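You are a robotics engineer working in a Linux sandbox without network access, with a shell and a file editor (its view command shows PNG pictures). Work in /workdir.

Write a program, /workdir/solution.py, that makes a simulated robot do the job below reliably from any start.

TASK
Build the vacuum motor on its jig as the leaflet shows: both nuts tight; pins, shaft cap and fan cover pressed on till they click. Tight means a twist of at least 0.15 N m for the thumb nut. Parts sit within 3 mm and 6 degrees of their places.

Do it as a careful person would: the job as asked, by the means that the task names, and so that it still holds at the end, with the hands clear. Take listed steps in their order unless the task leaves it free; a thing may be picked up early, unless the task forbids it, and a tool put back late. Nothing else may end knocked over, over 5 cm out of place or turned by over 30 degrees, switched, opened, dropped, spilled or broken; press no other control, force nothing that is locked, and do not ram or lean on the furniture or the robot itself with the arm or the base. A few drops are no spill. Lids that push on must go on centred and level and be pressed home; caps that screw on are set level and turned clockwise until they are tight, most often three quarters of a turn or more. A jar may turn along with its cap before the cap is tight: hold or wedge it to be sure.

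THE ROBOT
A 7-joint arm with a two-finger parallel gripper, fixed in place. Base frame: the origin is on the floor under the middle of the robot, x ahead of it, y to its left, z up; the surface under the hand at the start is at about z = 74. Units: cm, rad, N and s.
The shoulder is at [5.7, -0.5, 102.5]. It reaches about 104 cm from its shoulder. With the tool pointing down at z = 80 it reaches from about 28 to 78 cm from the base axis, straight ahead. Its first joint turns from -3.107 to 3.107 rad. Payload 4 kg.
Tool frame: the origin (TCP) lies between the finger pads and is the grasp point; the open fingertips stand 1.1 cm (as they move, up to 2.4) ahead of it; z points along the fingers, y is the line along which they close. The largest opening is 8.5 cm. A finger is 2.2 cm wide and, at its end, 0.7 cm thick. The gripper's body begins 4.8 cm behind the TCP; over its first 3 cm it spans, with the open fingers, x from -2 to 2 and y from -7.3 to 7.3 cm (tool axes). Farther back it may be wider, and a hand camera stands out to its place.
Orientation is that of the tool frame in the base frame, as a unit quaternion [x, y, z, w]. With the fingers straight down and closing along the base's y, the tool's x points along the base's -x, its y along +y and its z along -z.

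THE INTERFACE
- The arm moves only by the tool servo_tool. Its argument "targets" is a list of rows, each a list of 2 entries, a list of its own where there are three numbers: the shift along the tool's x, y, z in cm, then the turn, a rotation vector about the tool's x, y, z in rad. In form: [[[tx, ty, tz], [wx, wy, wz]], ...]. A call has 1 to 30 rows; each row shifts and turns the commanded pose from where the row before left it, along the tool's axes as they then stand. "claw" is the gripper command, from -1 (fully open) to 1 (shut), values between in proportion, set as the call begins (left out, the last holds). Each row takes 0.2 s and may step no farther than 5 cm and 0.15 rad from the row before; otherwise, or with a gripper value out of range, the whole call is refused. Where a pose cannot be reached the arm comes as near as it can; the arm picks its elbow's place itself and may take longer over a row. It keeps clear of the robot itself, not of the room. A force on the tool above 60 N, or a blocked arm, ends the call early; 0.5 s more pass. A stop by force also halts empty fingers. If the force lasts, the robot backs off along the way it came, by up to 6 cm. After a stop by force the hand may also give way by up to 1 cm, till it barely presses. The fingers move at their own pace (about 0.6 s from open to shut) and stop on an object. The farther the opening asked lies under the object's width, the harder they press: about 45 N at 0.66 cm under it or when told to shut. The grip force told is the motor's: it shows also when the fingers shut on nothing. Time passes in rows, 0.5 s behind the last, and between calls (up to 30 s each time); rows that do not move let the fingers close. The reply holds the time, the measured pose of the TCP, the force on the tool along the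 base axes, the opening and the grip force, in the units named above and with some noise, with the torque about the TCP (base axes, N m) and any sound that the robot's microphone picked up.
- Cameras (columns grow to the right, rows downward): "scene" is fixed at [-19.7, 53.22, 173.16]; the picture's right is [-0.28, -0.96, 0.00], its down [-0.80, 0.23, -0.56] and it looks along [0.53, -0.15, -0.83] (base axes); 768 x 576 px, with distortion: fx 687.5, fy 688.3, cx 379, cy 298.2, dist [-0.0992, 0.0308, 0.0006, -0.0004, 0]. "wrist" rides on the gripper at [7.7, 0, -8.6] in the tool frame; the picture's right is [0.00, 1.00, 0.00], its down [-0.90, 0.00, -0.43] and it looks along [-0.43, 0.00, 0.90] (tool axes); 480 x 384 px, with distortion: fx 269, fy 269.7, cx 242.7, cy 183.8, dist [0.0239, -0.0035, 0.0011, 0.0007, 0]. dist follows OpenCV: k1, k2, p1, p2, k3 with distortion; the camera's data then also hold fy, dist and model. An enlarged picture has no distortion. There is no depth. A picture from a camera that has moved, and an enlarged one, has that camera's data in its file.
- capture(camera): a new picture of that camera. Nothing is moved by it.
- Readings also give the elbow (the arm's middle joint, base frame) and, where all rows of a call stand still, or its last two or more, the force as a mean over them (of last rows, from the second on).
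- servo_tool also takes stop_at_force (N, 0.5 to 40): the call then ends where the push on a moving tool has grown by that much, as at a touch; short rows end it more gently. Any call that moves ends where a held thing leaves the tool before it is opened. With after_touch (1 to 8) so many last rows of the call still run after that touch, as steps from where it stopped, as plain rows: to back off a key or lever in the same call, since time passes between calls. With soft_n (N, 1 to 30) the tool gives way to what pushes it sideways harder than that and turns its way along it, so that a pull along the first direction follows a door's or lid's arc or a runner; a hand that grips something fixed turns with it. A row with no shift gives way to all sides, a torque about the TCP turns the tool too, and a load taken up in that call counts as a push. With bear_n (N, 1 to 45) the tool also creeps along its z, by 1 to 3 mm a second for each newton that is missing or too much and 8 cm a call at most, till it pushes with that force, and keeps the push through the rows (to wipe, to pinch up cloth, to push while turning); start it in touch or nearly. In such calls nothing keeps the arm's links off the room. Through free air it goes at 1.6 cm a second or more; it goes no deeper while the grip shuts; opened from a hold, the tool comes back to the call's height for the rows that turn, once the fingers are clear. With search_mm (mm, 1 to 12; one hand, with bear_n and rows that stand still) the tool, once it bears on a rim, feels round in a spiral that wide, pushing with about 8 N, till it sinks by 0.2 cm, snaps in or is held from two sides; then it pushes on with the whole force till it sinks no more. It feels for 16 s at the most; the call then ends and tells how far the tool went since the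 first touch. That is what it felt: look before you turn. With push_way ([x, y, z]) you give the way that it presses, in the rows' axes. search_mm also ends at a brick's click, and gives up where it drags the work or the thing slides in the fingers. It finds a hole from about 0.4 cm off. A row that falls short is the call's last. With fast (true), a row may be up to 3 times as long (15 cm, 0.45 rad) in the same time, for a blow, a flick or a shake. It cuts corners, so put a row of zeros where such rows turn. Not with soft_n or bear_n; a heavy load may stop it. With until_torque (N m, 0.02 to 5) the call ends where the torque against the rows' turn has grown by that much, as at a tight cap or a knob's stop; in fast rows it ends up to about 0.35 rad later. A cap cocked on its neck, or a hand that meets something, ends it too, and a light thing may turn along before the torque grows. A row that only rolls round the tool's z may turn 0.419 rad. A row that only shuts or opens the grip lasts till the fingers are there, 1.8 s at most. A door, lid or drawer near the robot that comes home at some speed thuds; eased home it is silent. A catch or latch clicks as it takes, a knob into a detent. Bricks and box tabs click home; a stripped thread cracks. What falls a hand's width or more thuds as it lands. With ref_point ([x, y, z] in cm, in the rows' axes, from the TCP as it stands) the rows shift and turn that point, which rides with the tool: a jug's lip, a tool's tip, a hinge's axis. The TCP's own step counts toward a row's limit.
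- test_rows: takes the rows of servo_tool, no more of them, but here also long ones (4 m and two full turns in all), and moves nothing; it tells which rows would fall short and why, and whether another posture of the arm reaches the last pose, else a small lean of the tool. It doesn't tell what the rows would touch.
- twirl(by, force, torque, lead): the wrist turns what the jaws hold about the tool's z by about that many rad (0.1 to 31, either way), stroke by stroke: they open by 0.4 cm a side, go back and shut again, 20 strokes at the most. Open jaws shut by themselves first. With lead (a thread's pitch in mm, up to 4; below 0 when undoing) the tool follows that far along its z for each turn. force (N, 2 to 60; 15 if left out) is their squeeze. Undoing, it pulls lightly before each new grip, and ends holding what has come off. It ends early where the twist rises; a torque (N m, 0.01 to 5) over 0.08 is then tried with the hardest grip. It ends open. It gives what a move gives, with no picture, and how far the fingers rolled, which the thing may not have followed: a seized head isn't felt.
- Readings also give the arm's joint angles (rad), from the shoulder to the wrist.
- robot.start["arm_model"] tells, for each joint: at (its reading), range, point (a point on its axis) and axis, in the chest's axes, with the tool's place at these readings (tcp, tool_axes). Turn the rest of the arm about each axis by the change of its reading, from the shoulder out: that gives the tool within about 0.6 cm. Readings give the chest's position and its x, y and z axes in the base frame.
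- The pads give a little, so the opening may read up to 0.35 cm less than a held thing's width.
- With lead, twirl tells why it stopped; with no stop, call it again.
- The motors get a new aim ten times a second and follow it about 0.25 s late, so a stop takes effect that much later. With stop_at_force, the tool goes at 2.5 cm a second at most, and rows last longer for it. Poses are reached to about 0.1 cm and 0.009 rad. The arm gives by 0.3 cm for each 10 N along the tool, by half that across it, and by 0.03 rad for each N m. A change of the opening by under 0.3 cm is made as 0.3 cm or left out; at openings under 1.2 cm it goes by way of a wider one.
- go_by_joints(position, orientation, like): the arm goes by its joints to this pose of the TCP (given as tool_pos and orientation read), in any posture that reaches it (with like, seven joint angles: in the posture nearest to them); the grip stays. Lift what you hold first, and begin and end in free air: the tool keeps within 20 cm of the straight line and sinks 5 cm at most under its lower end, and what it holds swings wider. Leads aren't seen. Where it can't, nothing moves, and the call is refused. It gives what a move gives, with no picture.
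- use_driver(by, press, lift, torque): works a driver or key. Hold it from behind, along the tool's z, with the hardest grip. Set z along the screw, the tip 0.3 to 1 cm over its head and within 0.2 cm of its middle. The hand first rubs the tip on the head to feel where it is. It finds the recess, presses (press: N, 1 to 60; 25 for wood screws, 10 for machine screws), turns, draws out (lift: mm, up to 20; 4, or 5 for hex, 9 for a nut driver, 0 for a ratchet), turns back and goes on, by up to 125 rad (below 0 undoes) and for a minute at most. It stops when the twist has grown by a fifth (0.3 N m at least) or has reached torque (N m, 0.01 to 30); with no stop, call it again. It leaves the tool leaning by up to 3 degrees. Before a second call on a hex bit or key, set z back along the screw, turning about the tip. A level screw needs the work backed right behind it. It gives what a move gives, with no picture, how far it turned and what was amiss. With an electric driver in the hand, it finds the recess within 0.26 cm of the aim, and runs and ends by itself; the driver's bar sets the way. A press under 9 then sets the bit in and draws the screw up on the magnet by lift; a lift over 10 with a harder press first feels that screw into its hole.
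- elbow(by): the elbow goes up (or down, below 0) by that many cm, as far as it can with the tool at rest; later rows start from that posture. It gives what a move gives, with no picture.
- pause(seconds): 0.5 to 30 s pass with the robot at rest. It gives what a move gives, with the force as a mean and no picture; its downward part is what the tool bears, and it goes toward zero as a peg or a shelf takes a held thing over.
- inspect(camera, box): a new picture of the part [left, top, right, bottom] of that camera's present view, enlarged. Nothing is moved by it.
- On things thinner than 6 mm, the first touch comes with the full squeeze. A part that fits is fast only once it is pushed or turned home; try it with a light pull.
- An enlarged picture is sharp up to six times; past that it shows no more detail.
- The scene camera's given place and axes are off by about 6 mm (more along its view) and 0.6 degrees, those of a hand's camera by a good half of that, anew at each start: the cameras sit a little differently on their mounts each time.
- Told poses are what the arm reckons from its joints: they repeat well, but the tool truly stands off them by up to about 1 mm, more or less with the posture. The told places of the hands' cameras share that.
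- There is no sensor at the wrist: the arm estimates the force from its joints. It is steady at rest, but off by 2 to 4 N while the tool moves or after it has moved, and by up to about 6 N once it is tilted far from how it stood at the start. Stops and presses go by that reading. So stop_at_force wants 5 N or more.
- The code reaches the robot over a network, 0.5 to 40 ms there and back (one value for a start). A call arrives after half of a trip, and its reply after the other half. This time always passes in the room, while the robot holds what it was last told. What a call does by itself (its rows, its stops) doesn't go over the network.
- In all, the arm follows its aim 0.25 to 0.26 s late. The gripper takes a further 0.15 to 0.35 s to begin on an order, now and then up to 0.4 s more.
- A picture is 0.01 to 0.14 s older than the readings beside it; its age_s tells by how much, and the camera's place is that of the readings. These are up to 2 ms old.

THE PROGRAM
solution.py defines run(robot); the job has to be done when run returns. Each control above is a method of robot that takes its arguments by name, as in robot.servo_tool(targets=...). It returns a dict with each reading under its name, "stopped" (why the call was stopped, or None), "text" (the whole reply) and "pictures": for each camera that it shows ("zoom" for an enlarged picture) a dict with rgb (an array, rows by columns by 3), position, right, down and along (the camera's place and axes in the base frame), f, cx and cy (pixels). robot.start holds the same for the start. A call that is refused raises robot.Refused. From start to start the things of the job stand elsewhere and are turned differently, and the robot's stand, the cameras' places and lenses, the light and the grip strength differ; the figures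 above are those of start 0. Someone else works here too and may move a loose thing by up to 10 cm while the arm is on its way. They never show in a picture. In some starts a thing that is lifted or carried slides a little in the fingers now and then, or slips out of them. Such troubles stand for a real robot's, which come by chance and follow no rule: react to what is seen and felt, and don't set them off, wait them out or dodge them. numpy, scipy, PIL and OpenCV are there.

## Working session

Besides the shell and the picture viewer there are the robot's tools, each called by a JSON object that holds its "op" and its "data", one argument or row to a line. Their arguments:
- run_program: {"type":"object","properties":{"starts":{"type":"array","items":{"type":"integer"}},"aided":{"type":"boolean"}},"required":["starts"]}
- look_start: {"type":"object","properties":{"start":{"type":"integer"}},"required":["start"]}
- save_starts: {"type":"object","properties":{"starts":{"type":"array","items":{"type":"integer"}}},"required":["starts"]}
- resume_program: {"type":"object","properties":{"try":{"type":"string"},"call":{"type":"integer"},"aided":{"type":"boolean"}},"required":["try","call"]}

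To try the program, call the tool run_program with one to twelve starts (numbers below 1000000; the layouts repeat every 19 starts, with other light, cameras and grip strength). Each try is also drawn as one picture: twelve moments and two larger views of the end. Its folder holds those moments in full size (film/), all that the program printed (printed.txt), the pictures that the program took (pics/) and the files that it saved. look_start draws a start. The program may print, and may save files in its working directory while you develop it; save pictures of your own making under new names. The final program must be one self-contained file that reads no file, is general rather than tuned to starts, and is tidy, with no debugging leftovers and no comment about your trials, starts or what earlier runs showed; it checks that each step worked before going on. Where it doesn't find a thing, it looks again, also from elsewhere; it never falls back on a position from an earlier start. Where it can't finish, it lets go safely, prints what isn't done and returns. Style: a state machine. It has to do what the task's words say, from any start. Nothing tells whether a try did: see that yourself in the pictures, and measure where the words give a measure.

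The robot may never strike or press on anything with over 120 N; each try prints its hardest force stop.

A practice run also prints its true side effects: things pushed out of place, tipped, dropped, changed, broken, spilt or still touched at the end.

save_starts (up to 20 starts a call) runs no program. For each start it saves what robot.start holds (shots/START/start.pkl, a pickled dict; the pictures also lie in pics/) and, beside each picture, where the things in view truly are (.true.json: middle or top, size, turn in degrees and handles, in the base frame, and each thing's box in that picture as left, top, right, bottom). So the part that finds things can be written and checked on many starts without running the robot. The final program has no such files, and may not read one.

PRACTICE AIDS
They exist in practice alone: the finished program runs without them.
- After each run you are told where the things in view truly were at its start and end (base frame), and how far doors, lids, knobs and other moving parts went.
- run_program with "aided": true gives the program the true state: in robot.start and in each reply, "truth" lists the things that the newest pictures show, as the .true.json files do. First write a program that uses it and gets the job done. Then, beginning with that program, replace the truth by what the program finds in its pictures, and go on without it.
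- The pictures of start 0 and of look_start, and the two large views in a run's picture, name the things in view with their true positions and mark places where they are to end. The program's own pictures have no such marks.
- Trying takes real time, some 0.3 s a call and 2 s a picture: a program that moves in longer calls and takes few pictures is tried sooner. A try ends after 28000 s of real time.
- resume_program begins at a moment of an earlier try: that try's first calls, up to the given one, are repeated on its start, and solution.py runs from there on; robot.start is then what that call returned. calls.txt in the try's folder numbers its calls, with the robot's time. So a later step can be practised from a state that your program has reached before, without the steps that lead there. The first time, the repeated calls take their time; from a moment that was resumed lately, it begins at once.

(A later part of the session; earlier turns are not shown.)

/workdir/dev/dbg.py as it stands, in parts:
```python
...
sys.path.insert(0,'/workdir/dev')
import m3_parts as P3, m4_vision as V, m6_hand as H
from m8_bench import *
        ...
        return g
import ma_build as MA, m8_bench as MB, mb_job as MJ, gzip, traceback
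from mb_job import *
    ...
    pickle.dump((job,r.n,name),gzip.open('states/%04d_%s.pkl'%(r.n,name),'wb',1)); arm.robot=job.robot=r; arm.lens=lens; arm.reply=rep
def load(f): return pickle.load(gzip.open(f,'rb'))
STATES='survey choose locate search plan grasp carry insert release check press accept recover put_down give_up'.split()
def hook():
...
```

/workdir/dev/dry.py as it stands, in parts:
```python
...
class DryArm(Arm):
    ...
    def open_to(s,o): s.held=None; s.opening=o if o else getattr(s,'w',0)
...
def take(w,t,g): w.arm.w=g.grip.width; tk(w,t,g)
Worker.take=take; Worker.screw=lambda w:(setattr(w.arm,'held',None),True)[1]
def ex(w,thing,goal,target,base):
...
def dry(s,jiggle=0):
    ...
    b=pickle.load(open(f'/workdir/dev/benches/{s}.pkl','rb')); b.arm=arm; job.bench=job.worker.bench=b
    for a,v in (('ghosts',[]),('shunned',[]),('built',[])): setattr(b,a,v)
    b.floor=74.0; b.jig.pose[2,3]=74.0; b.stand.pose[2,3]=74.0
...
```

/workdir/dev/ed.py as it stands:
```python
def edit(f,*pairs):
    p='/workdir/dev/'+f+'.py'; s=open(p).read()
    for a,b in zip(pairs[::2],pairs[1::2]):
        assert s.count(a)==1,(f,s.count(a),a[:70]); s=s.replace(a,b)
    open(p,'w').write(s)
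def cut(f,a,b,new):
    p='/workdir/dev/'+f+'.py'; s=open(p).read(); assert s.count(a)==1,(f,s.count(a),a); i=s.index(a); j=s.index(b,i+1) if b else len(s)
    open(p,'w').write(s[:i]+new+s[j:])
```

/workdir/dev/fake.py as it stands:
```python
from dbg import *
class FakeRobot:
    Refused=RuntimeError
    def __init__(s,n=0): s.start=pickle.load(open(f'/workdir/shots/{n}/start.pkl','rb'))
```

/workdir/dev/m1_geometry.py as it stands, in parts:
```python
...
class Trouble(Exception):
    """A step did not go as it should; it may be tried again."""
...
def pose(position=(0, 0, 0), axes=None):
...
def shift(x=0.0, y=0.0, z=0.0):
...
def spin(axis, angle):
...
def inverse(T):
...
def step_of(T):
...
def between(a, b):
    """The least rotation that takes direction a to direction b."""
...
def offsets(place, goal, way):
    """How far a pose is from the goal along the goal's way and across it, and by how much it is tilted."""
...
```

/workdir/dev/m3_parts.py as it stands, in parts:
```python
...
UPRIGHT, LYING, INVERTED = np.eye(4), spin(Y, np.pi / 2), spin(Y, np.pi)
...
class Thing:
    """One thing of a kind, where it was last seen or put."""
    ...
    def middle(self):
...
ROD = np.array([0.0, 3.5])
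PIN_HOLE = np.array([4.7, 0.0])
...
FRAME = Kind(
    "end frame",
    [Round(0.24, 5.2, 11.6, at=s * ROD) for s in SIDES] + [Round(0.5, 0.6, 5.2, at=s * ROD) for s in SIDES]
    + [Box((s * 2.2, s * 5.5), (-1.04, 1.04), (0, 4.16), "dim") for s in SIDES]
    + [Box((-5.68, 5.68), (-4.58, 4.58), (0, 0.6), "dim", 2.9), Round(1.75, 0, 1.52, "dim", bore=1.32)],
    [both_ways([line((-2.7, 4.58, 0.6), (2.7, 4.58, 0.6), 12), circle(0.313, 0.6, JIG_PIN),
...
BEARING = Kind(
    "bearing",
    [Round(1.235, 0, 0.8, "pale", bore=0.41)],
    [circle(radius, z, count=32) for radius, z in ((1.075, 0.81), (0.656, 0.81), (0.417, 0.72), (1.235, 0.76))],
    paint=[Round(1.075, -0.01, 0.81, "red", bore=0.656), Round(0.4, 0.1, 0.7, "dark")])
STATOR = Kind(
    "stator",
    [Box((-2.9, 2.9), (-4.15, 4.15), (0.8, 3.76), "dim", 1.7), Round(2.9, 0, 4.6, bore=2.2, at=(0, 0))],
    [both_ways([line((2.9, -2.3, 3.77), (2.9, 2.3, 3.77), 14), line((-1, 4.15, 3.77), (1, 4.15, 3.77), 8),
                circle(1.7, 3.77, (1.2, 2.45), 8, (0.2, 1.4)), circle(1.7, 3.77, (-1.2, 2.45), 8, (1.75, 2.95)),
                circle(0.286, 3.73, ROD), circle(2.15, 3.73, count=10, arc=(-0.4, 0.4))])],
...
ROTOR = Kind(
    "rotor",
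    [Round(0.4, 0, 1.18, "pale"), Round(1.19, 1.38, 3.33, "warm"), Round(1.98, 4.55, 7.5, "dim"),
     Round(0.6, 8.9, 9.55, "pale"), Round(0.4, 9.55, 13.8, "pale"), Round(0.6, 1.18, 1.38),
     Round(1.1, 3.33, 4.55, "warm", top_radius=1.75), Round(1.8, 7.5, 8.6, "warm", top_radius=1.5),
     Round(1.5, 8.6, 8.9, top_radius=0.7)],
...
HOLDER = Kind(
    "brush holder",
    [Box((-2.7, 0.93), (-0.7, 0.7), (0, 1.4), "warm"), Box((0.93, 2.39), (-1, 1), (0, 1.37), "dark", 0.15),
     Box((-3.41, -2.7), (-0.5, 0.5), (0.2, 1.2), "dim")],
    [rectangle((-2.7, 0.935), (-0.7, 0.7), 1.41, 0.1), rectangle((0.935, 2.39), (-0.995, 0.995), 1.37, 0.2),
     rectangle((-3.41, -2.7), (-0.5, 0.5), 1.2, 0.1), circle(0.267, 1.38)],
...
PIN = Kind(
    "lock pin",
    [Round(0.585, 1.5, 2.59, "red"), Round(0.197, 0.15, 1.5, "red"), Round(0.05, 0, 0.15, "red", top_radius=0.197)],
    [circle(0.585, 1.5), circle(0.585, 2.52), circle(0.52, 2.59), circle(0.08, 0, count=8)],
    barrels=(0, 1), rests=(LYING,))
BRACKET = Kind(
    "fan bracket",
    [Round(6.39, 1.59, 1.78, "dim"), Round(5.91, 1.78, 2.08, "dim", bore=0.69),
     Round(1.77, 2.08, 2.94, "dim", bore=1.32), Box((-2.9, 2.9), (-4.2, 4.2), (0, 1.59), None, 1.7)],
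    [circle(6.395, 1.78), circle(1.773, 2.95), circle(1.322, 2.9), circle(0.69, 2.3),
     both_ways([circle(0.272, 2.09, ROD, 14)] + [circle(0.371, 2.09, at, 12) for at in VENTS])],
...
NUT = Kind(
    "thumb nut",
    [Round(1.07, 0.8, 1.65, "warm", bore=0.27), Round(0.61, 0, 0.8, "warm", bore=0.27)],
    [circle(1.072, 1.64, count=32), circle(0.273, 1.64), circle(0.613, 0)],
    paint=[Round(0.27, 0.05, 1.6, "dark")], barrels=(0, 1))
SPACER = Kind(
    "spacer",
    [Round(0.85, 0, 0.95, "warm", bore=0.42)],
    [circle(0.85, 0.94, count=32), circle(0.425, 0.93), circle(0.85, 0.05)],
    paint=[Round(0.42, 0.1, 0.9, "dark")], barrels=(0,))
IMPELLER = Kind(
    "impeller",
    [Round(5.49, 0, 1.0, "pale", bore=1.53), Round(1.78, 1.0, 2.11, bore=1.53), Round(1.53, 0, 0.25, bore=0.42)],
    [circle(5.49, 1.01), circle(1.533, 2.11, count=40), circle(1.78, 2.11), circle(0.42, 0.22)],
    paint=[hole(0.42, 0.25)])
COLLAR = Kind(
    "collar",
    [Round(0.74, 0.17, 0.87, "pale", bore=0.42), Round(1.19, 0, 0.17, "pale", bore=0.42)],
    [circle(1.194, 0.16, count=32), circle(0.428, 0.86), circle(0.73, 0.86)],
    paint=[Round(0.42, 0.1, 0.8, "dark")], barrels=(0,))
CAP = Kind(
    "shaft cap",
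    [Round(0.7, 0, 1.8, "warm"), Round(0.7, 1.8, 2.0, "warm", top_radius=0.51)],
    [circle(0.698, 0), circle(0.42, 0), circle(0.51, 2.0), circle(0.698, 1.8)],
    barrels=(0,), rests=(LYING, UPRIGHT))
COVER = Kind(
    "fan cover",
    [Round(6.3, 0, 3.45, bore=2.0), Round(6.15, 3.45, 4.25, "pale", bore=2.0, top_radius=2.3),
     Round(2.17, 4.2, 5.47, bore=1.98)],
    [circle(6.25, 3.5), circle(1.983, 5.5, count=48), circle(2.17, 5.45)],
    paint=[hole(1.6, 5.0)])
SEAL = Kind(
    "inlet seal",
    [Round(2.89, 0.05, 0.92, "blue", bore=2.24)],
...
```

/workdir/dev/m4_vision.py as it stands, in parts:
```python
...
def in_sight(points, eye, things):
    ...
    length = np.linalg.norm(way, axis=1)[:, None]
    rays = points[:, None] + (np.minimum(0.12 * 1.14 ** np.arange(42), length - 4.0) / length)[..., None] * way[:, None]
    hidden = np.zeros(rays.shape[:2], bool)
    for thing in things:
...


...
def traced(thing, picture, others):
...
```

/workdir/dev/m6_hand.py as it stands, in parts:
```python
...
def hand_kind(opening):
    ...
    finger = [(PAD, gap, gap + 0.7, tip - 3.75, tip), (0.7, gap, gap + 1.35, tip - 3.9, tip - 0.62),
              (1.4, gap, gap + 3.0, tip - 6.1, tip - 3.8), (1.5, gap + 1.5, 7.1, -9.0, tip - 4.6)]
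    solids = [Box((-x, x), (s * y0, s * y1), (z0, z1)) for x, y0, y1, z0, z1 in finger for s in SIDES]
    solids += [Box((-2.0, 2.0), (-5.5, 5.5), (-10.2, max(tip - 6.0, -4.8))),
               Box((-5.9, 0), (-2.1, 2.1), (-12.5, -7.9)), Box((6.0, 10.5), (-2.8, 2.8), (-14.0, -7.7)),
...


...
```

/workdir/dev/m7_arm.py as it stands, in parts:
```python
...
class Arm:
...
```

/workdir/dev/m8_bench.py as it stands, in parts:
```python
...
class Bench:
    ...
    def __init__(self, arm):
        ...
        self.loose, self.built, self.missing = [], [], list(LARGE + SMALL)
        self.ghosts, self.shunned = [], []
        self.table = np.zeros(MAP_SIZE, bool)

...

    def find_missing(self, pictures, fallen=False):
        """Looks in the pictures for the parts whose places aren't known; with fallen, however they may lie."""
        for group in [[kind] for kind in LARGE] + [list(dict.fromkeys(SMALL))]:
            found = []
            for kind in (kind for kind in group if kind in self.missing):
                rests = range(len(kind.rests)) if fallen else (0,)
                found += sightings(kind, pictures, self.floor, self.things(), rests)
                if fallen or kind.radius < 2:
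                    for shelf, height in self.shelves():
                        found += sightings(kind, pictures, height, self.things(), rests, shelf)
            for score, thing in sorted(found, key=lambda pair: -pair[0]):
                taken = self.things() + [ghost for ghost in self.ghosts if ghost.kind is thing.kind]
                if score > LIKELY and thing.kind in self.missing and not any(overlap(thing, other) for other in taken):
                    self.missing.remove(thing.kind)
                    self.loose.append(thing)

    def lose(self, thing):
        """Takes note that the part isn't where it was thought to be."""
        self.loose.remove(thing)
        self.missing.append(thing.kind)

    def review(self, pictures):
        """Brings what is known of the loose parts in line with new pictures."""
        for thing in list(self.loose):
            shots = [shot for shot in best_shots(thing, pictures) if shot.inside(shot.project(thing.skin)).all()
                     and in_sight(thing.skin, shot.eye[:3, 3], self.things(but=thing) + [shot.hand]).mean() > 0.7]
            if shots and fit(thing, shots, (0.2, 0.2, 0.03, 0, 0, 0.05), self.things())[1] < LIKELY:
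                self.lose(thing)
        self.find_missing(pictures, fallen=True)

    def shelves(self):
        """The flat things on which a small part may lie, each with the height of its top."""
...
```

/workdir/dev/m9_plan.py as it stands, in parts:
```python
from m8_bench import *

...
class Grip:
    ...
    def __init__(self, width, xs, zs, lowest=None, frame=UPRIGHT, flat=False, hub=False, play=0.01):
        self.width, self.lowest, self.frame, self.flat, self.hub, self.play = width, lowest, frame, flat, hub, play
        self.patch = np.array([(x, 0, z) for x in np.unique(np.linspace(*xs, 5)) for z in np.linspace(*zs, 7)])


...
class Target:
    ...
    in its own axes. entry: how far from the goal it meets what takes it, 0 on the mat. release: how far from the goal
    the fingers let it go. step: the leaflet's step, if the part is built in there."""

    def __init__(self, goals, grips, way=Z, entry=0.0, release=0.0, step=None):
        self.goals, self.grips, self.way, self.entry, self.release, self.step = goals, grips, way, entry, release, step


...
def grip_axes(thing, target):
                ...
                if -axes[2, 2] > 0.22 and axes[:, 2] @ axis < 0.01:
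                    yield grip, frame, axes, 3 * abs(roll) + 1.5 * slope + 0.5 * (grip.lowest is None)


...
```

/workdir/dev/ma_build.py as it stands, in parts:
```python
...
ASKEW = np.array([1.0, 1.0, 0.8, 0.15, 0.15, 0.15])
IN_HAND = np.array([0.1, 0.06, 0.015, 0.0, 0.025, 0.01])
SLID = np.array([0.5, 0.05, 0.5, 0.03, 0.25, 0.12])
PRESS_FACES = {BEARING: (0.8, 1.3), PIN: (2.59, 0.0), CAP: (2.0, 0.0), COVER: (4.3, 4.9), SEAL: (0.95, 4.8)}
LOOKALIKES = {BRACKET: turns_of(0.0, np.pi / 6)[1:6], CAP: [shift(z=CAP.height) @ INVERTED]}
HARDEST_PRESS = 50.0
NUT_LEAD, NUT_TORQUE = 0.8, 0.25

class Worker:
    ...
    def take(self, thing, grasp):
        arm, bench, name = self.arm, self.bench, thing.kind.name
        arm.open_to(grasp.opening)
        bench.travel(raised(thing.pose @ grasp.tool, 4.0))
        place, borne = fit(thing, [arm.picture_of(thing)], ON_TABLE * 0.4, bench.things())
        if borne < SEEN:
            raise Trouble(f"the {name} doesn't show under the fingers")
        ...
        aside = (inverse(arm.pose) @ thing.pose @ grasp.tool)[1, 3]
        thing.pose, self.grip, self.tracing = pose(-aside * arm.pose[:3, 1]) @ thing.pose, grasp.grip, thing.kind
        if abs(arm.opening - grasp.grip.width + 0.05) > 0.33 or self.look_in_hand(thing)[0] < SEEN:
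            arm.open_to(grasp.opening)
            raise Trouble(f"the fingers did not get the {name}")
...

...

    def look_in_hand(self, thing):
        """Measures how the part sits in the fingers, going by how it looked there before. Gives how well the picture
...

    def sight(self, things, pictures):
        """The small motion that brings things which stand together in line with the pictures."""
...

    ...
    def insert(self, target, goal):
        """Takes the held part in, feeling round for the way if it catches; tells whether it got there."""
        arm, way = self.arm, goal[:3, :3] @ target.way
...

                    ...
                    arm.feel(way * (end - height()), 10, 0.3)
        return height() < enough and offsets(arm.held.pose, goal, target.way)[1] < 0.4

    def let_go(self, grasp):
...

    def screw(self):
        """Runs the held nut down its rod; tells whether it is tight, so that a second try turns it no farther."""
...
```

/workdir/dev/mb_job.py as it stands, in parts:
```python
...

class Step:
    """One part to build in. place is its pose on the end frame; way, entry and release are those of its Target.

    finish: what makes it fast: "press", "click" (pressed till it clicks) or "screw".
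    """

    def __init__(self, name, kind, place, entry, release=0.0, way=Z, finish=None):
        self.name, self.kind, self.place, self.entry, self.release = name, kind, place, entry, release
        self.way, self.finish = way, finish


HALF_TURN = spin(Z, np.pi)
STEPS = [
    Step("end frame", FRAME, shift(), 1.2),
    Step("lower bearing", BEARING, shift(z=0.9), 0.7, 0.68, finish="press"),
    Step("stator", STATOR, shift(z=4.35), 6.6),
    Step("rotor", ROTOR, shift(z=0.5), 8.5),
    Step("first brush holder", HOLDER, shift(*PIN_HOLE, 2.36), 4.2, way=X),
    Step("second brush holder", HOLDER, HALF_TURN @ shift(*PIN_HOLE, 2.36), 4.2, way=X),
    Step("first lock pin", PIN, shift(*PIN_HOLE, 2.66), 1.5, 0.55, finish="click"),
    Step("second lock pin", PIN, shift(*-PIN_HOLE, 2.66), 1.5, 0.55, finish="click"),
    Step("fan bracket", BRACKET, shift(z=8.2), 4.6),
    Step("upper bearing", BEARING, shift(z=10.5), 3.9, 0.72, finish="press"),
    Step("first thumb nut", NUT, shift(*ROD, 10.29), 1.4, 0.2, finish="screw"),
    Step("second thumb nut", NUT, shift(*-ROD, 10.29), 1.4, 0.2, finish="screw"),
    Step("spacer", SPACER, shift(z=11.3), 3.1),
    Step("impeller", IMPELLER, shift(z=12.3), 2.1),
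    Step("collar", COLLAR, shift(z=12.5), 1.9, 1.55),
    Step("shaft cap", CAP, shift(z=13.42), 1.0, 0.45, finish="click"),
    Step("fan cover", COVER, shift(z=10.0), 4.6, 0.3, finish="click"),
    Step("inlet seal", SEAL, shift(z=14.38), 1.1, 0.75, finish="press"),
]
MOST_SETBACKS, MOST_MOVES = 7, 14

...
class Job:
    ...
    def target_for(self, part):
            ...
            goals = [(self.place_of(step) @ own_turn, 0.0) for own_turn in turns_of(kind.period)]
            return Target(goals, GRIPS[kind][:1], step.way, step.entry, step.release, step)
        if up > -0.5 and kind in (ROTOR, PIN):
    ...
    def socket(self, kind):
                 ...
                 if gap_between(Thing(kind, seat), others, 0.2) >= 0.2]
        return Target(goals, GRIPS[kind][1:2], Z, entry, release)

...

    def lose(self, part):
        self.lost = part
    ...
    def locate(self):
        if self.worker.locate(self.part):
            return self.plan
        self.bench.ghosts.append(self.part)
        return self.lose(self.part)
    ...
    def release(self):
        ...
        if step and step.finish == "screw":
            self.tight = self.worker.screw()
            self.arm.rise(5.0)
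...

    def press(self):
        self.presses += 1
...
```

View /tmp/v/f.png

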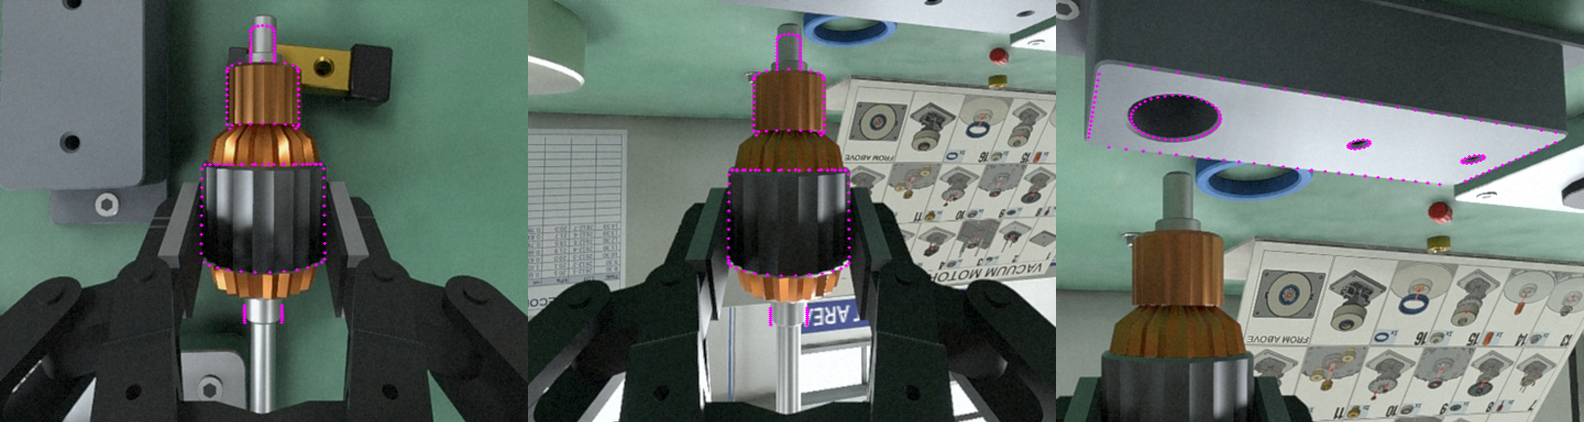

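```bash
cd /workdir/dev; cat > /tmp/e4.py <<'EOF'
from ed import *
edit('m4_vision','''    rays = points[:, None] + (np.minimum(0.12 * 1.14 ** np.arange(42), length - 4.0) / length)[..., None] * way[:, None]
''','''    steps = np.cumsum(np.clip(0.03 * 1.2 ** np.arange(64), 0.0, np.linspace(0.25, 0.5, 64))) + 0.09
    rays = points[:, None] + (np.minimum(steps, length - 4.0) / length)[..., None] * way[:, None]
''')
edit('m6_hand','''(1.4, gap, gap + 3.0, tip - 6.1, tip - 3.8), (1.5, gap + 1.5, 7.1, -9.0, tip - 4.6)]''','''(1.4, gap, gap + 3.0, tip - 6.1, tip - 3.8), (1.5, gap + 1.5, 7.1, -9.0, tip - 4.6),
              (2.0, 0.6 * gap, 5.5, -6.0, tip - 6.0 + 0.1)]''',
'''(-10.2, max(tip - 6.0, -4.8))),''','''(-10.2, -4.8)),''')
edit('m6_hand','''tip - 6.0 + 0.1)]''','''tip - 5.95)]''')
edit('m9_plan','''3 * abs(roll)''','''12 * abs(roll)''',
'''    the fingers let it go. step: the leaflet's step, if the part is built in there."""

    def __init__(self, goals, grips, way=Z, entry=0.0, release=0.0, step=None):
        self.goals, self.grips, self.way, self.entry, self.release, self.step = goals, grips, way, entry, release, step
''','''    the fingers let it go. caught: from how near the goal it stays where it is if they let it go early.
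    step: the leaflet's step, if the part is built in there."""

    def __init__(self, goals, grips, way=Z, entry=0.0, release=0.0, caught=0.0, step=None):
        self.goals, self.grips, self.way, self.step = goals, grips, way, step
        self.entry, self.release, self.caught = entry, release, caught
''')
edit('ma_build','''CAP: [shift(z=CAP.height) @ INVERTED]}''','''CAP: [shift(z=2.0) @ INVERTED],
              PIN: [shift(z=4.09) @ INVERTED]}''',
'''IN_HAND = np.array([0.1, 0.06, 0.015, 0.0, 0.025, 0.01])
''','''JUST_TAKEN = np.array([0.1, 0.06, 0.015, 0.0, 0.004, 0.01])
IN_HAND = np.array([0.06, 0.03, 0.015, 0.0, 0.02, 0.01])
''',
'''NUT_LEAD, NUT_TORQUE = 0.8, 0.25''','''NUT_LEAD, NUT_TORQUE, NUT_WAIST = 0.8, 0.25, 1.05''',
'''        thing.pose, self.grip, self.tracing = pose(-aside * arm.pose[:3, 1]) @ thing.pose, grasp.grip, thing.kind
        if abs(arm.opening - grasp.grip.width + 0.05) > 0.33 or self.look_in_hand(thing)[0] < SEEN:
''','''        thing.pose, self.grip = pose(-aside * arm.pose[:3, 1]) @ thing.pose, grasp.grip
        if not -0.38 < arm.opening - grasp.grip.width < 0.28 + 0.1 * grasp.grip.width or not self.trace(thing):
''',
'''            arm.open_to(grasp.opening)
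            raise Trouble(f"the fingers did not get the {name}")
        arm.held, arm.held_width = thing, grasp.grip.width
''','''            arm.open_to(grasp.opening)
            raise Trouble(f"the fingers did not get the {name}")
        arm.held, arm.held_width = thing, grasp.grip.width
''')
cut('ma_build','    def look_in_hand','    def sight','''    def glance(self, thing):
        """A picture of the part in the fingers, the other things, the pads' pose, and that pose turned to the ray
        from the camera, along which the picture tells least."""
        picture, pads = self.arm.picture_of(thing, 1.2), self.arm.pose @ shift(z=tip_of(self.grip.width) - 0.6)
        ray = carry(inverse(pads), picture.eye[:3, 3])
        return picture, self.bench.things(but=thing), pads, pads @ spin(Y, np.arctan2(-ray[0], -ray[2]))

    def trace(self, thing):
        """Measures how the fingers have taken the part, and keeps how it looks there; tells whether it shows."""
        picture, others, _, along_ray = self.glance(thing)
        place, borne = fit(thing, [picture], ON_TABLE / 2, others)
        if borne > max(fit(thing, [picture], JUST_TAKEN, others, along_ray)[1] + 0.15, 0.5):
            thing.pose = place
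        thing.pose, borne = fit(thing, [picture], JUST_TAKEN + self.grip.play, others, along_ray)
        self.tracing = traced(thing, picture, others) if borne > SEEN else None
        return borne > SEEN

    def look_in_hand(self, thing):
        """Measures how the part sits in the fingers, going by how it looked when it was taken. Gives how well the
        picture bears that out, and whether the part has slid."""
        (picture, others, pads, along_ray), before = self.glance(thing), thing.pose
        near = fit(Thing(self.tracing, before), [picture], IN_HAND + self.grip.play, others, along_ray)
        far = fit(Thing(self.tracing, before), [picture], SLID + self.grip.play, others, pads)
        thing.pose, borne = far if far[1] > max(near[1] + 0.12, 0.45) else near
        change = step_of(inverse(pads) @ thing.pose @ inverse(before) @ pads)
        return borne, np.linalg.norm(change[:3]) > 0.3 or np.linalg.norm(change[3:]) > 0.1

''')
edit('m9_plan','''        self.width, self.lowest, self.frame, self.flat, self.hub, self.play = width, lowest, frame, flat, hub, play
''','''        self.width, self.lowest, self.frame, self.flat, self.hub = width, lowest, frame, flat, hub
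        self.play = np.array([0, 0, 0, play, 0, 0])
''')
edit('ma_build','''        return height() < enough and offsets(arm.held.pose, goal, target.way)[1] < 0.4
''','''        return height() < max(enough, target.caught) and offsets(arm.held.pose, goal, target.way)[1] < 0.8
''','''        """Takes the held part in, feeling round for the way if it catches; tells whether it got there."""''',
'''        """Takes the held part in, feeling round for the way if it sticks; tells whether it may be let go."""''')
cut('ma_build','    def screw','    def press','''    def screw(self, goal):
        """Takes the nut that stands on its rod afresh from straight above and runs it down; tells whether it is
        tight, so that a second try turns it no farther."""
        arm, height = self.arm, np.clip(offsets(self.arm.held.pose, goal, Z)[0], 0.05, 0.4)
        arm.open_to(self.grip.width + 0.9)
        upright = between(arm.aim[:3, 2], -Z) @ arm.aim[:3, :3]
        tool = pose(goal[:3, 3] + Z * (height + NUT_WAIST + tip_of(self.grip.width)), upright)
        arm.move(shift(z=1.0) @ tool, pace=0.5, stop_at_force=12)
        arm.move(tool, 0.12, 0.4, stop_at_force=12)
        for _ in range(7):
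            reply = arm.note(arm.robot.twirl(by=31.0, lead=NUT_LEAD, torque=NUT_TORQUE))
            if "torque" in (reply["stopped"] or "") and reply["fingers rolled"] < 0.5:
                return True
            if arm.opening < self.grip.width / 2:
                break
        return False

''')
cut('mb_job','class Step:','MOST_SETBACKS, MOST','''class Step:
    """One part to build in. place is its pose on the end frame; entry, caught, release and way are those of its Target.

    finish: what makes it fast: "press", "click" (pressed till it clicks) or "screw".
    """

    def __init__(self, name, kind, place, entry, caught, release=0.0, way=Z, finish=None):
        self.name, self.kind, self.place, self.way, self.finish = name, kind, place, way, finish
        self.entry, self.caught, self.release = entry, caught, release


HALF_TURN = spin(Z, np.pi)
STEPS = [
    Step("end frame", FRAME, shift(), 1.2, 0.7),
    Step("lower bearing", BEARING, shift(z=0.9), 0.7, 1.0, 0.68, finish="press"),
    Step("stator", STATOR, shift(z=4.35), 6.6, 5.5),
    Step("rotor", ROTOR, shift(z=0.5), 8.5, 1.6),
    Step("first brush holder", HOLDER, shift(*PIN_HOLE, 2.36), 4.2, 1.5, way=X),
    Step("second brush holder", HOLDER, HALF_TURN @ shift(*PIN_HOLE, 2.36), 4.2, 1.5, way=X),
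    Step("first lock pin", PIN, shift(*PIN_HOLE, 2.66), 1.5, 1.0, 0.55, finish="click"),
    Step("second lock pin", PIN, shift(*-PIN_HOLE, 2.66), 1.5, 1.0, 0.55, finish="click"),
    Step("fan bracket", BRACKET, shift(z=8.2), 4.6, 1.5),
    Step("upper bearing", BEARING, shift(z=10.5), 3.9, 3.5, 0.72, finish="press"),
    Step("first thumb nut", NUT, shift(*ROD, 10.29), 1.4, 0.9, 0.2, finish="screw"),
    Step("second thumb nut", NUT, shift(*-ROD, 10.29), 1.4, 0.9, 0.2, finish="screw"),
    Step("spacer", SPACER, shift(z=11.3), 3.1, 2.65),
    Step("impeller", IMPELLER, shift(z=12.3), 2.1, 1.5),
    Step("collar", COLLAR, shift(z=12.5), 1.9, 1.6, 1.55),
    Step("shaft cap", CAP, shift(z=13.42), 1.0, 0.65, 0.45, finish="click"),
    Step("fan cover", COVER, shift(z=10.0), 4.6, 0.8, 0.3, finish="click"),
    Step("inlet seal", SEAL, shift(z=14.38), 1.1, 1.1, 0.75, finish="press"),
]
''')
edit('mb_job','''step.way, step.entry, step.release, step)''','''step.way, step.entry, step.release, step.caught, step)''',
'''        return Target(goals, GRIPS[kind][1:2], Z, entry, release)''','''        return Target(goals, GRIPS[kind][1:2], Z, entry, release, 1.0)''',
'''self.worker.screw()''','''self.worker.screw(self.move.sighted @ self.move.goal)''')
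edit('dry','''Worker.screw=lambda w:''','''Worker.screw=lambda w,g:''')
EOF
./py /tmp/e4.py; cat > /tmp/t5.py <<'EOF'
from dbg import *
import glob
steps = np.cumsum(np.clip(0.03 * 1.2 ** np.arange(64), 0.0, np.linspace(0.25, 0.5, 64))) + 0.09; print(steps[::4], steps[-1])
for run,kind,pt in (('037_start29',CAP,(59.1,24.1)),('034_start23',HOLDER,None)):
    for f in sorted(glob.glob('/workdir/runs/%s/fits/find*.pkl'%run))[:2]:
        P,things,missing,floor=pickle.load(open(f,'rb')); t=time.time()
        r=sightings(kind,P,floor,things)
        print(run,f[-8:],len(P),[k.name for k in missing][:3],[(round(s,2),t.middle[:2].round(1).tolist()) for s,t in r[:6]])
EOF
./py /tmp/t5.py
```

```text
[ 0.12   0.313  0.714  1.545  2.775  4.069  5.426  6.846  8.331  9.878 11.489 13.164 14.902 16.704 18.569 20.497] 21.985374271162257
037_start29 0035.pkl 10 ['fan bracket', 'impeller', 'fan cover'] [(np.float32(0.48), [77.8, -13.3]), (np.float32(0.48), [77.6, -13.2]), (np.float32(0.46), [77.7, -13.1]), (np.float32(0.45), [74.5, 6.6]), (np.float32(0.45), [77.8, -13.5]), (np.float32(0.39), [74.3, 6.6])]
037_start29 0069.pkl 31 ['end frame', 'rotor', 'brush holder'] [(np.float32(0.55), [55.9, 6.4]), (np.float32(0.54), [47.6, 24.4]), (np.float32(0.47), [55.9, 6.5]), (np.float32(0.42), [47.5, 24.4]), (np.float32(0.4), [56.3, -1.8]), (np.float32(0.35), [56.0, 6.1])]
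034_start23 0051.pkl 23 ['fan bracket', 'impeller', 'fan cover'] [(np.float32(0.44), [48.1, 19.9]), (np.float32(0.38), [68.3, 18.5]), (np.float32(0.3), [67.5, 19.0]), (np.float32(0.25), [47.5, 19.4]), (np.float32(0.07), [27.4, 33.6]), (np.float32(0.04), [81.9, -8.0])]
034_start23 0085.pkl 43 ['brush holder'] [(np.float32(0.83), [68.6, 18.7]), (np.float32(0.77), [47.7, 19.8]), (np.float32(0.66), [47.8, 19.8]), (np.float32(0.53), [67.9, 19.0]), (np.float32(0.44), [68.0, 19.1]), (np.float32(0.13), [86.1, -6.0])]
```

```bash
cd /workdir/dev; cat > /tmp/e5.py <<'EOF'
from ed import *
edit('m8_bench','''[list(dict.fromkeys(SMALL))]:''','''[list(dict.fromkeys(SMALL))] * 2:''')
EOF
./py /tmp/e5.py; cat > /tmp/t6.py <<'EOF'
from fake import *
import glob
for run,k in (('037_start29',1),('034_start23',0),('034_start23',1)):
    f=sorted(glob.glob('/workdir/runs/%s/fits/find*.pkl'%run))[k]
    P,things,missing,floor=pickle.load(open(f,'rb')); t=time.time()
    b=Bench(None); b.jig,b.stand=things[:2]; b.loose=[t for t in things[2:] if t.kind is not LEAFLET]; b.missing=missing; b.floor=floor; old=list(b.loose)
    b.find_missing(P); print(run,[k.name for k in b.missing],[(x.kind.name,x.middle[:2].round(1).tolist()) for x in b.loose if x not in old and x.kind.radius<4],round(time.time()-t))
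EOF
./py /tmp/t6.py; grep -E "^(SURVEY|FOUND)" ../runs/034_start23/log.txt | cut -c1-260 | head -4
```

```text
037_start29 [] [('bearing', [52.3, 25.8]), ('thumb nut', [56.0, 6.4]), ('spacer', [47.7, 24.7]), ('brush holder', [55.9, -1.4]), ('shaft cap', [59.2, 24.2])] 98
034_start23 ['brush holder'] [('inlet seal', [66.1, 31.5]), ('bearing', [51.9, 15.3]), ('spacer', [47.8, 12.2]), ('bearing', [71.3, 0.1]), ('shaft cap', [46.9, 19.0]), ('thumb nut', [62.0, 13.1]), ('lock pin', [54.1, 40.1]), ('thumb nut', [53.9, 6.7]), ('lock pin', [65.4, -1.3]), ('brush holder', [68.3, 18.5]), ('collar', [81.2, 8.6])] 41
034_start23 ['brush holder'] [] 12
FOUND [('fan bracket', [37.6, 56.0, 75.6], np.float64(1.0)), ('impeller', [49.3, 41.3, 75.1], np.float64(1.0)), ('fan cover', [97.4, 19.8, 76.8], np.float64(1.0)), ('end frame', [38.0, 23.9, 79.9], np.float64(1.0))] missing ['brush holder'] cpu 31.8
FOUND [] missing ['brush holder'] cpu 5.1
SURVEY jig [56.862 24.245 74.081] yaw 135.8 tilt 0.1 err [ 0.227 -0.046 -0.205 -0.012 -0.005 -0.013] missing ['brush holder'] way [] leaf [69.124 41.053 73.978] yaw -44.7 tilt 60.0 cpu 118.1
```

```bash
cd /workdir/dev; cat > /tmp/e6.py <<'EOF'
from ed import *
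cut('m8_bench','    def find_missing','    def lose','''    def find_missing(self, pictures, fallen=False):
        """Looks in the pictures for the parts whose places aren't known; with fallen, however they may lie.

        Small parts look much alike, so they vie for each place, first also with those not yet seen from close by."""
        small = list(dict.fromkeys(SMALL))
        for group, contest in [([kind], False) for kind in LARGE] + [(small, True), (small, False)]:
            found, settled = [], [thing for thing in self.things() if not (contest and thing in self.merits)]
            for kind in (kind for kind in group if kind in self.missing):
                rests = range(len(kind.rests)) if fallen else (0,)
                found += sightings(kind, pictures, self.floor, settled, rests)
                if fallen or kind.radius < 2:
                    for shelf, height in self.shelves():
                        found += sightings(kind, pictures, height, settled, rests, shelf)
            found = [(score * thing.kind.radius ** 0.3, thing) for score, thing in found if score > LIKELY]
            for merit, thing in sorted(found, key=lambda pair: -pair[0]):
                self.enter(thing, merit)

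    def enter(self, thing, merit):
        """Takes a sighting for a missing part, unless its place is better explained otherwise."""
        taken = self.things() + [ghost for ghost in self.ghosts if ghost.kind is thing.kind]
        rivals = [other for other in taken if overlap(thing, other)]
        if thing.kind in self.missing and all(other.kind is not thing.kind and self.merits.get(other, np.inf) < merit - 0.1
                                              for other in rivals):
            for other in rivals:
                self.lose(other)
            self.missing.remove(thing.kind)
            self.loose.append(thing)
            if thing.kind in SMALL:
                self.merits[thing] = merit

''')
edit('m8_bench','''        self.ghosts, self.shunned = [], []
''','''        self.ghosts, self.shunned, self.merits = [], [], {}
''')
edit('mb_job','''        if self.worker.locate(self.part):
            return self.plan
''','''        self.bench.merits.pop(self.part, None)
        if self.worker.locate(self.part):
            return self.plan
''')
edit('dry',"(('ghosts',[]),","(('merits',{}),('ghosts',[]),")
edit('dbg',"def load(f): return pickle.load(gzip.open(f,'rb'))","""def load(f):
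    r=pickle.load(gzip.open(f,'rb')); r[0].bench.__dict__.setdefault('merits',{}); return r""")
EOF
./py /tmp/e6.py; cat > /tmp/t6.py <<'EOF'
from fake import *
import glob
for run in ('034_start23',):
    fs=sorted(glob.glob('/workdir/runs/%s/fits/find*.pkl'%run))[:2]; b=None
    for f in fs:
        P,things,missing,floor=pickle.load(open(f,'rb')); t=time.time()
        if b is None:
            b=Bench(None); b.jig,b.stand=things[:2]; b.loose=[t for t in things[2:] if t.kind is not LEAFLET]; b.missing=missing; b.floor=floor
        b.find_missing(P); print(run,[k.name for k in b.missing],[(x.kind.name,x.middle[:2].round(1).tolist(),round(float(m),2)) for x,m in b.merits.items() if x in b.loose],round(time.time()-t))
EOF
./py /tmp/t6.py; python - <<'EOF'
import json
for t in json.load(open('/workdir/shots/4/pics/000_scene.true.json'))['things']:
    if t['name'] in('shaft cap','brush holder'): print(t['name'],t['centre'])
EOF
```

```text
034_start23 ['shaft cap'] [('bearing', [51.9, 15.3], 0.85), ('bearing', [71.3, 0.1], 0.68), ('spacer', [47.8, 12.2], 0.64), ('thumb nut', [62.0, 13.1], 0.63), ('lock pin', [54.1, 40.1], 0.56), ('brush holder', [68.3, 18.5], 0.53), ('thumb nut', [53.9, 6.7], 0.52), ('lock pin', [65.4, -1.3], 0.52), ('collar', [81.2, 8.6], 0.35), ('brush holder', [47.7, 19.8], 1.08)] 41
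034_start23 [] [('bearing', [51.9, 15.3], 0.85), ('bearing', [71.3, 0.1], 0.68), ('spacer', [47.8, 12.2], 0.64), ('thumb nut', [62.0, 13.1], 0.63), ('lock pin', [54.1, 40.1], 0.56), ('brush holder', [68.3, 18.5], 0.53), ('thumb nut', [53.9, 6.7], 0.52), ('lock pin', [65.4, -1.3], 0.52), ('collar', [81.2, 8.6], 0.35), ('brush holder', [47.7, 19.8], 1.08), ('shaft cap', [63.4, 2.5], 0.49)] 8
brush holder [48.0, 19.9, 74.7]
brush holder [68.9, 18.9, 74.7]
shaft cap [63.6, 2.6, 74.7]
```

```bash
cd /workdir && ls dev && wc -l dev/m*.py
```

```text
__pycache__
benches
build.py
cal2.py
calib0.py
dbg.py
delta0.npy
dry.py
ed.py
fake.py
leaf.py
lg.sh
look.py
m1_geometry.py
m2_shapes.py
m3_parts.py
m4_vision.py
m5_finder.py
m6_hand.py
m7_arm.py
m8_bench.py
m9_plan.py
ma_build.py
mb_job.py
meas.py
meas2.py
meas3.py
meas4.py
mkb.py
mont.py
old_m9.py
old_ma.py
old_vision.py
py
sm.py
sv.py
t1.py
tf.py
tf2.py
tl.py
top.py
tp.py
tp2.py
tp3.py
use.sh
util.py
x0.py
x1.py
   100 dev/m1_geometry.py
    98 dev/m2_shapes.py
   204 dev/m3_parts.py
   242 dev/m4_vision.py
   134 dev/m5_finder.py
   141 dev/m6_hand.py
   143 dev/m7_arm.py
   227 dev/m8_bench.py
   248 dev/m9_plan.py
   209 dev/ma_build.py
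   359 dev/mb_job.py
    37 dev/meas.py
    61 dev/meas2.py
    24 dev/meas3.py
    20 dev/meas4.py
     7 dev/mkb.py
    12 dev/mont.py
  2266 total
```

```bash
cd /workdir && cat dev/build.py && cat dev/use.sh && cat solution.py && cat dev/dry.py
```

```text
import re,sys
MODS='m1_geometry m2_shapes m3_parts m4_vision m5_finder m6_hand m7_arm m8_bench m9_plan ma_build mb_job'.split()
parts=[re.sub(r'^from m\w+ import \*\n+','',open('/workdir/dev/%s.py'%m).read()).rstrip()+'\n' for m in MODS]
open(sys.argv[1] if len(sys.argv)>1 else '/workdir/solution.py','w').write('\n\n'.join(parts))
#!/bin/bash
# use.sh "args to dbg.start"
cat > /workdir/solution.py <<EOT
import sys; sys.path.insert(0,'/workdir/dev')
import dbg
def run(robot): dbg.start(robot${1:+,$1})
EOT
import sys; sys.path.insert(0,'/workdir/dev')
import dbg
def run(robot): dbg.start(robot)
"""kinematic dry run of the state machine on the old surveyed benches"""
from fake import *
import m9_plan, cProfile, pstats
class DryArm(Arm):
    def go(s,T):
        if s.held: s.held.pose=T@inverse(s.pose)@s.held.pose
        s.pose=s.aim=T; s.joints=joints_for(T); s.clicks+=1
        if slack(s.joints)<-.02: s.bad.append(round(slack(s.joints),2))
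    def run(s,path,rest=1,**k): s.go(path[-1]); s.rows+=len(path)
    def swing(s,goal,j): s.go(goal); s.swings+=1
    def open_to(s,o): s.held=None; s.opening=o if o else getattr(s,'w',0)
    def picture(s,*a,**k): return type('P',(),{'eye':s.pose@s.mount})
    def bear(s,*a,**k): pass
    def creep(s,way,pace=0): s.go(pose(way*.3)@s.pose); return {'stopped':None}
MA.fit=lambda thing,*a,**k:(thing.pose,.9)
MA.traced=lambda t,*a:t.kind
tk=Worker.take
def take(w,t,g): w.arm.w=g.grip.width; tk(w,t,g)
Worker.take=take; Worker.screw=lambda w,g:(setattr(w.arm,'held',None),True)[1]
def ex(w,thing,goal,target,base):
    o=w.bench.outlooks(thing); w.bench.travel(min(o,key=lambda l:l[0])[2]); return np.eye(4),goal
Worker.examine=ex
def dry(s,jiggle=0):
    R=FakeRobot(s); job=Job(R); arm=job.arm; arm.__class__=DryArm; arm.rows=arm.swings=0; arm.bad=[]
    b=pickle.load(open(f'/workdir/dev/benches/{s}.pkl','rb')); b.arm=arm; job.bench=job.worker.bench=b
    for a,v in (('merits',{}),('ghosts',[]),('shunned',[]),('built',[])): setattr(b,a,v)
    b.floor=74.0; b.jig.pose[2,3]=74.0; b.stand.pose[2,3]=74.0
    for t in b.loose:
        low=t.skin[:,2].min(); z=min((74.0,75.5,75.0),key=lambda z:abs(z-low)); t.pose=shift(z=z-low)@t.pose
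    t0=time.process_time(); out=[]
    job.in_the_way=[p for p in b.loose if job.hinders(p)]; job.surveyed=True
    out.append('missing %s way %s'%([k.name for k in b.missing],[p.kind.name for p in job.in_the_way]))
    MJ.print=lambda x:(None if x.endswith('done') else out.append(x))
    pl=Job.plan
    def plan():
        t=time.process_time(); r=pl(job); m=job.move
        if r==job.grasp and (m.cost>1.8 and m.target.step or not m.target.step and m.thing.kind not in(CAP,PIN,ROTOR) or m.grasp.cost>1.0 or time.process_time()-t>25):
            T=m.thing.pose@m.grasp.tool; G=m.goal@m.grasp.tool
            out.append('%s->%s c%.1f g%.2f w%.1f/%.1f t%.0f/%.0f cpu%.0f'%(m.thing.kind.name,'work' if m.target.step else 'socket' if m.target.entry else 'mat',m.cost,m.grasp.cost,m.grasp.grip.width,m.grasp.opening,*[np.degrees(np.arccos(-A[2,2].clip(-1,1))) for A in (T,G)],time.process_time()-t))
        return r
    job.plan=plan
    job.search=lambda:out.append('SEARCH '+job.todo[0].name)
    job.run(job.choose)
    print(s,'cpu %.0f'%(time.process_time()-t0),'bad',arm.bad,' | '.join(out),flush=True)
if __name__=='__main__':
    if sys.argv[1]=='p':
        cProfile.run('dry(%s)'%sys.argv[2],'/tmp/prof'); pstats.Stats('/tmp/prof').sort_stats('cumtime').print_stats(32)
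    else:
        for s in map(int,sys.argv[1:]): dry(s)
```

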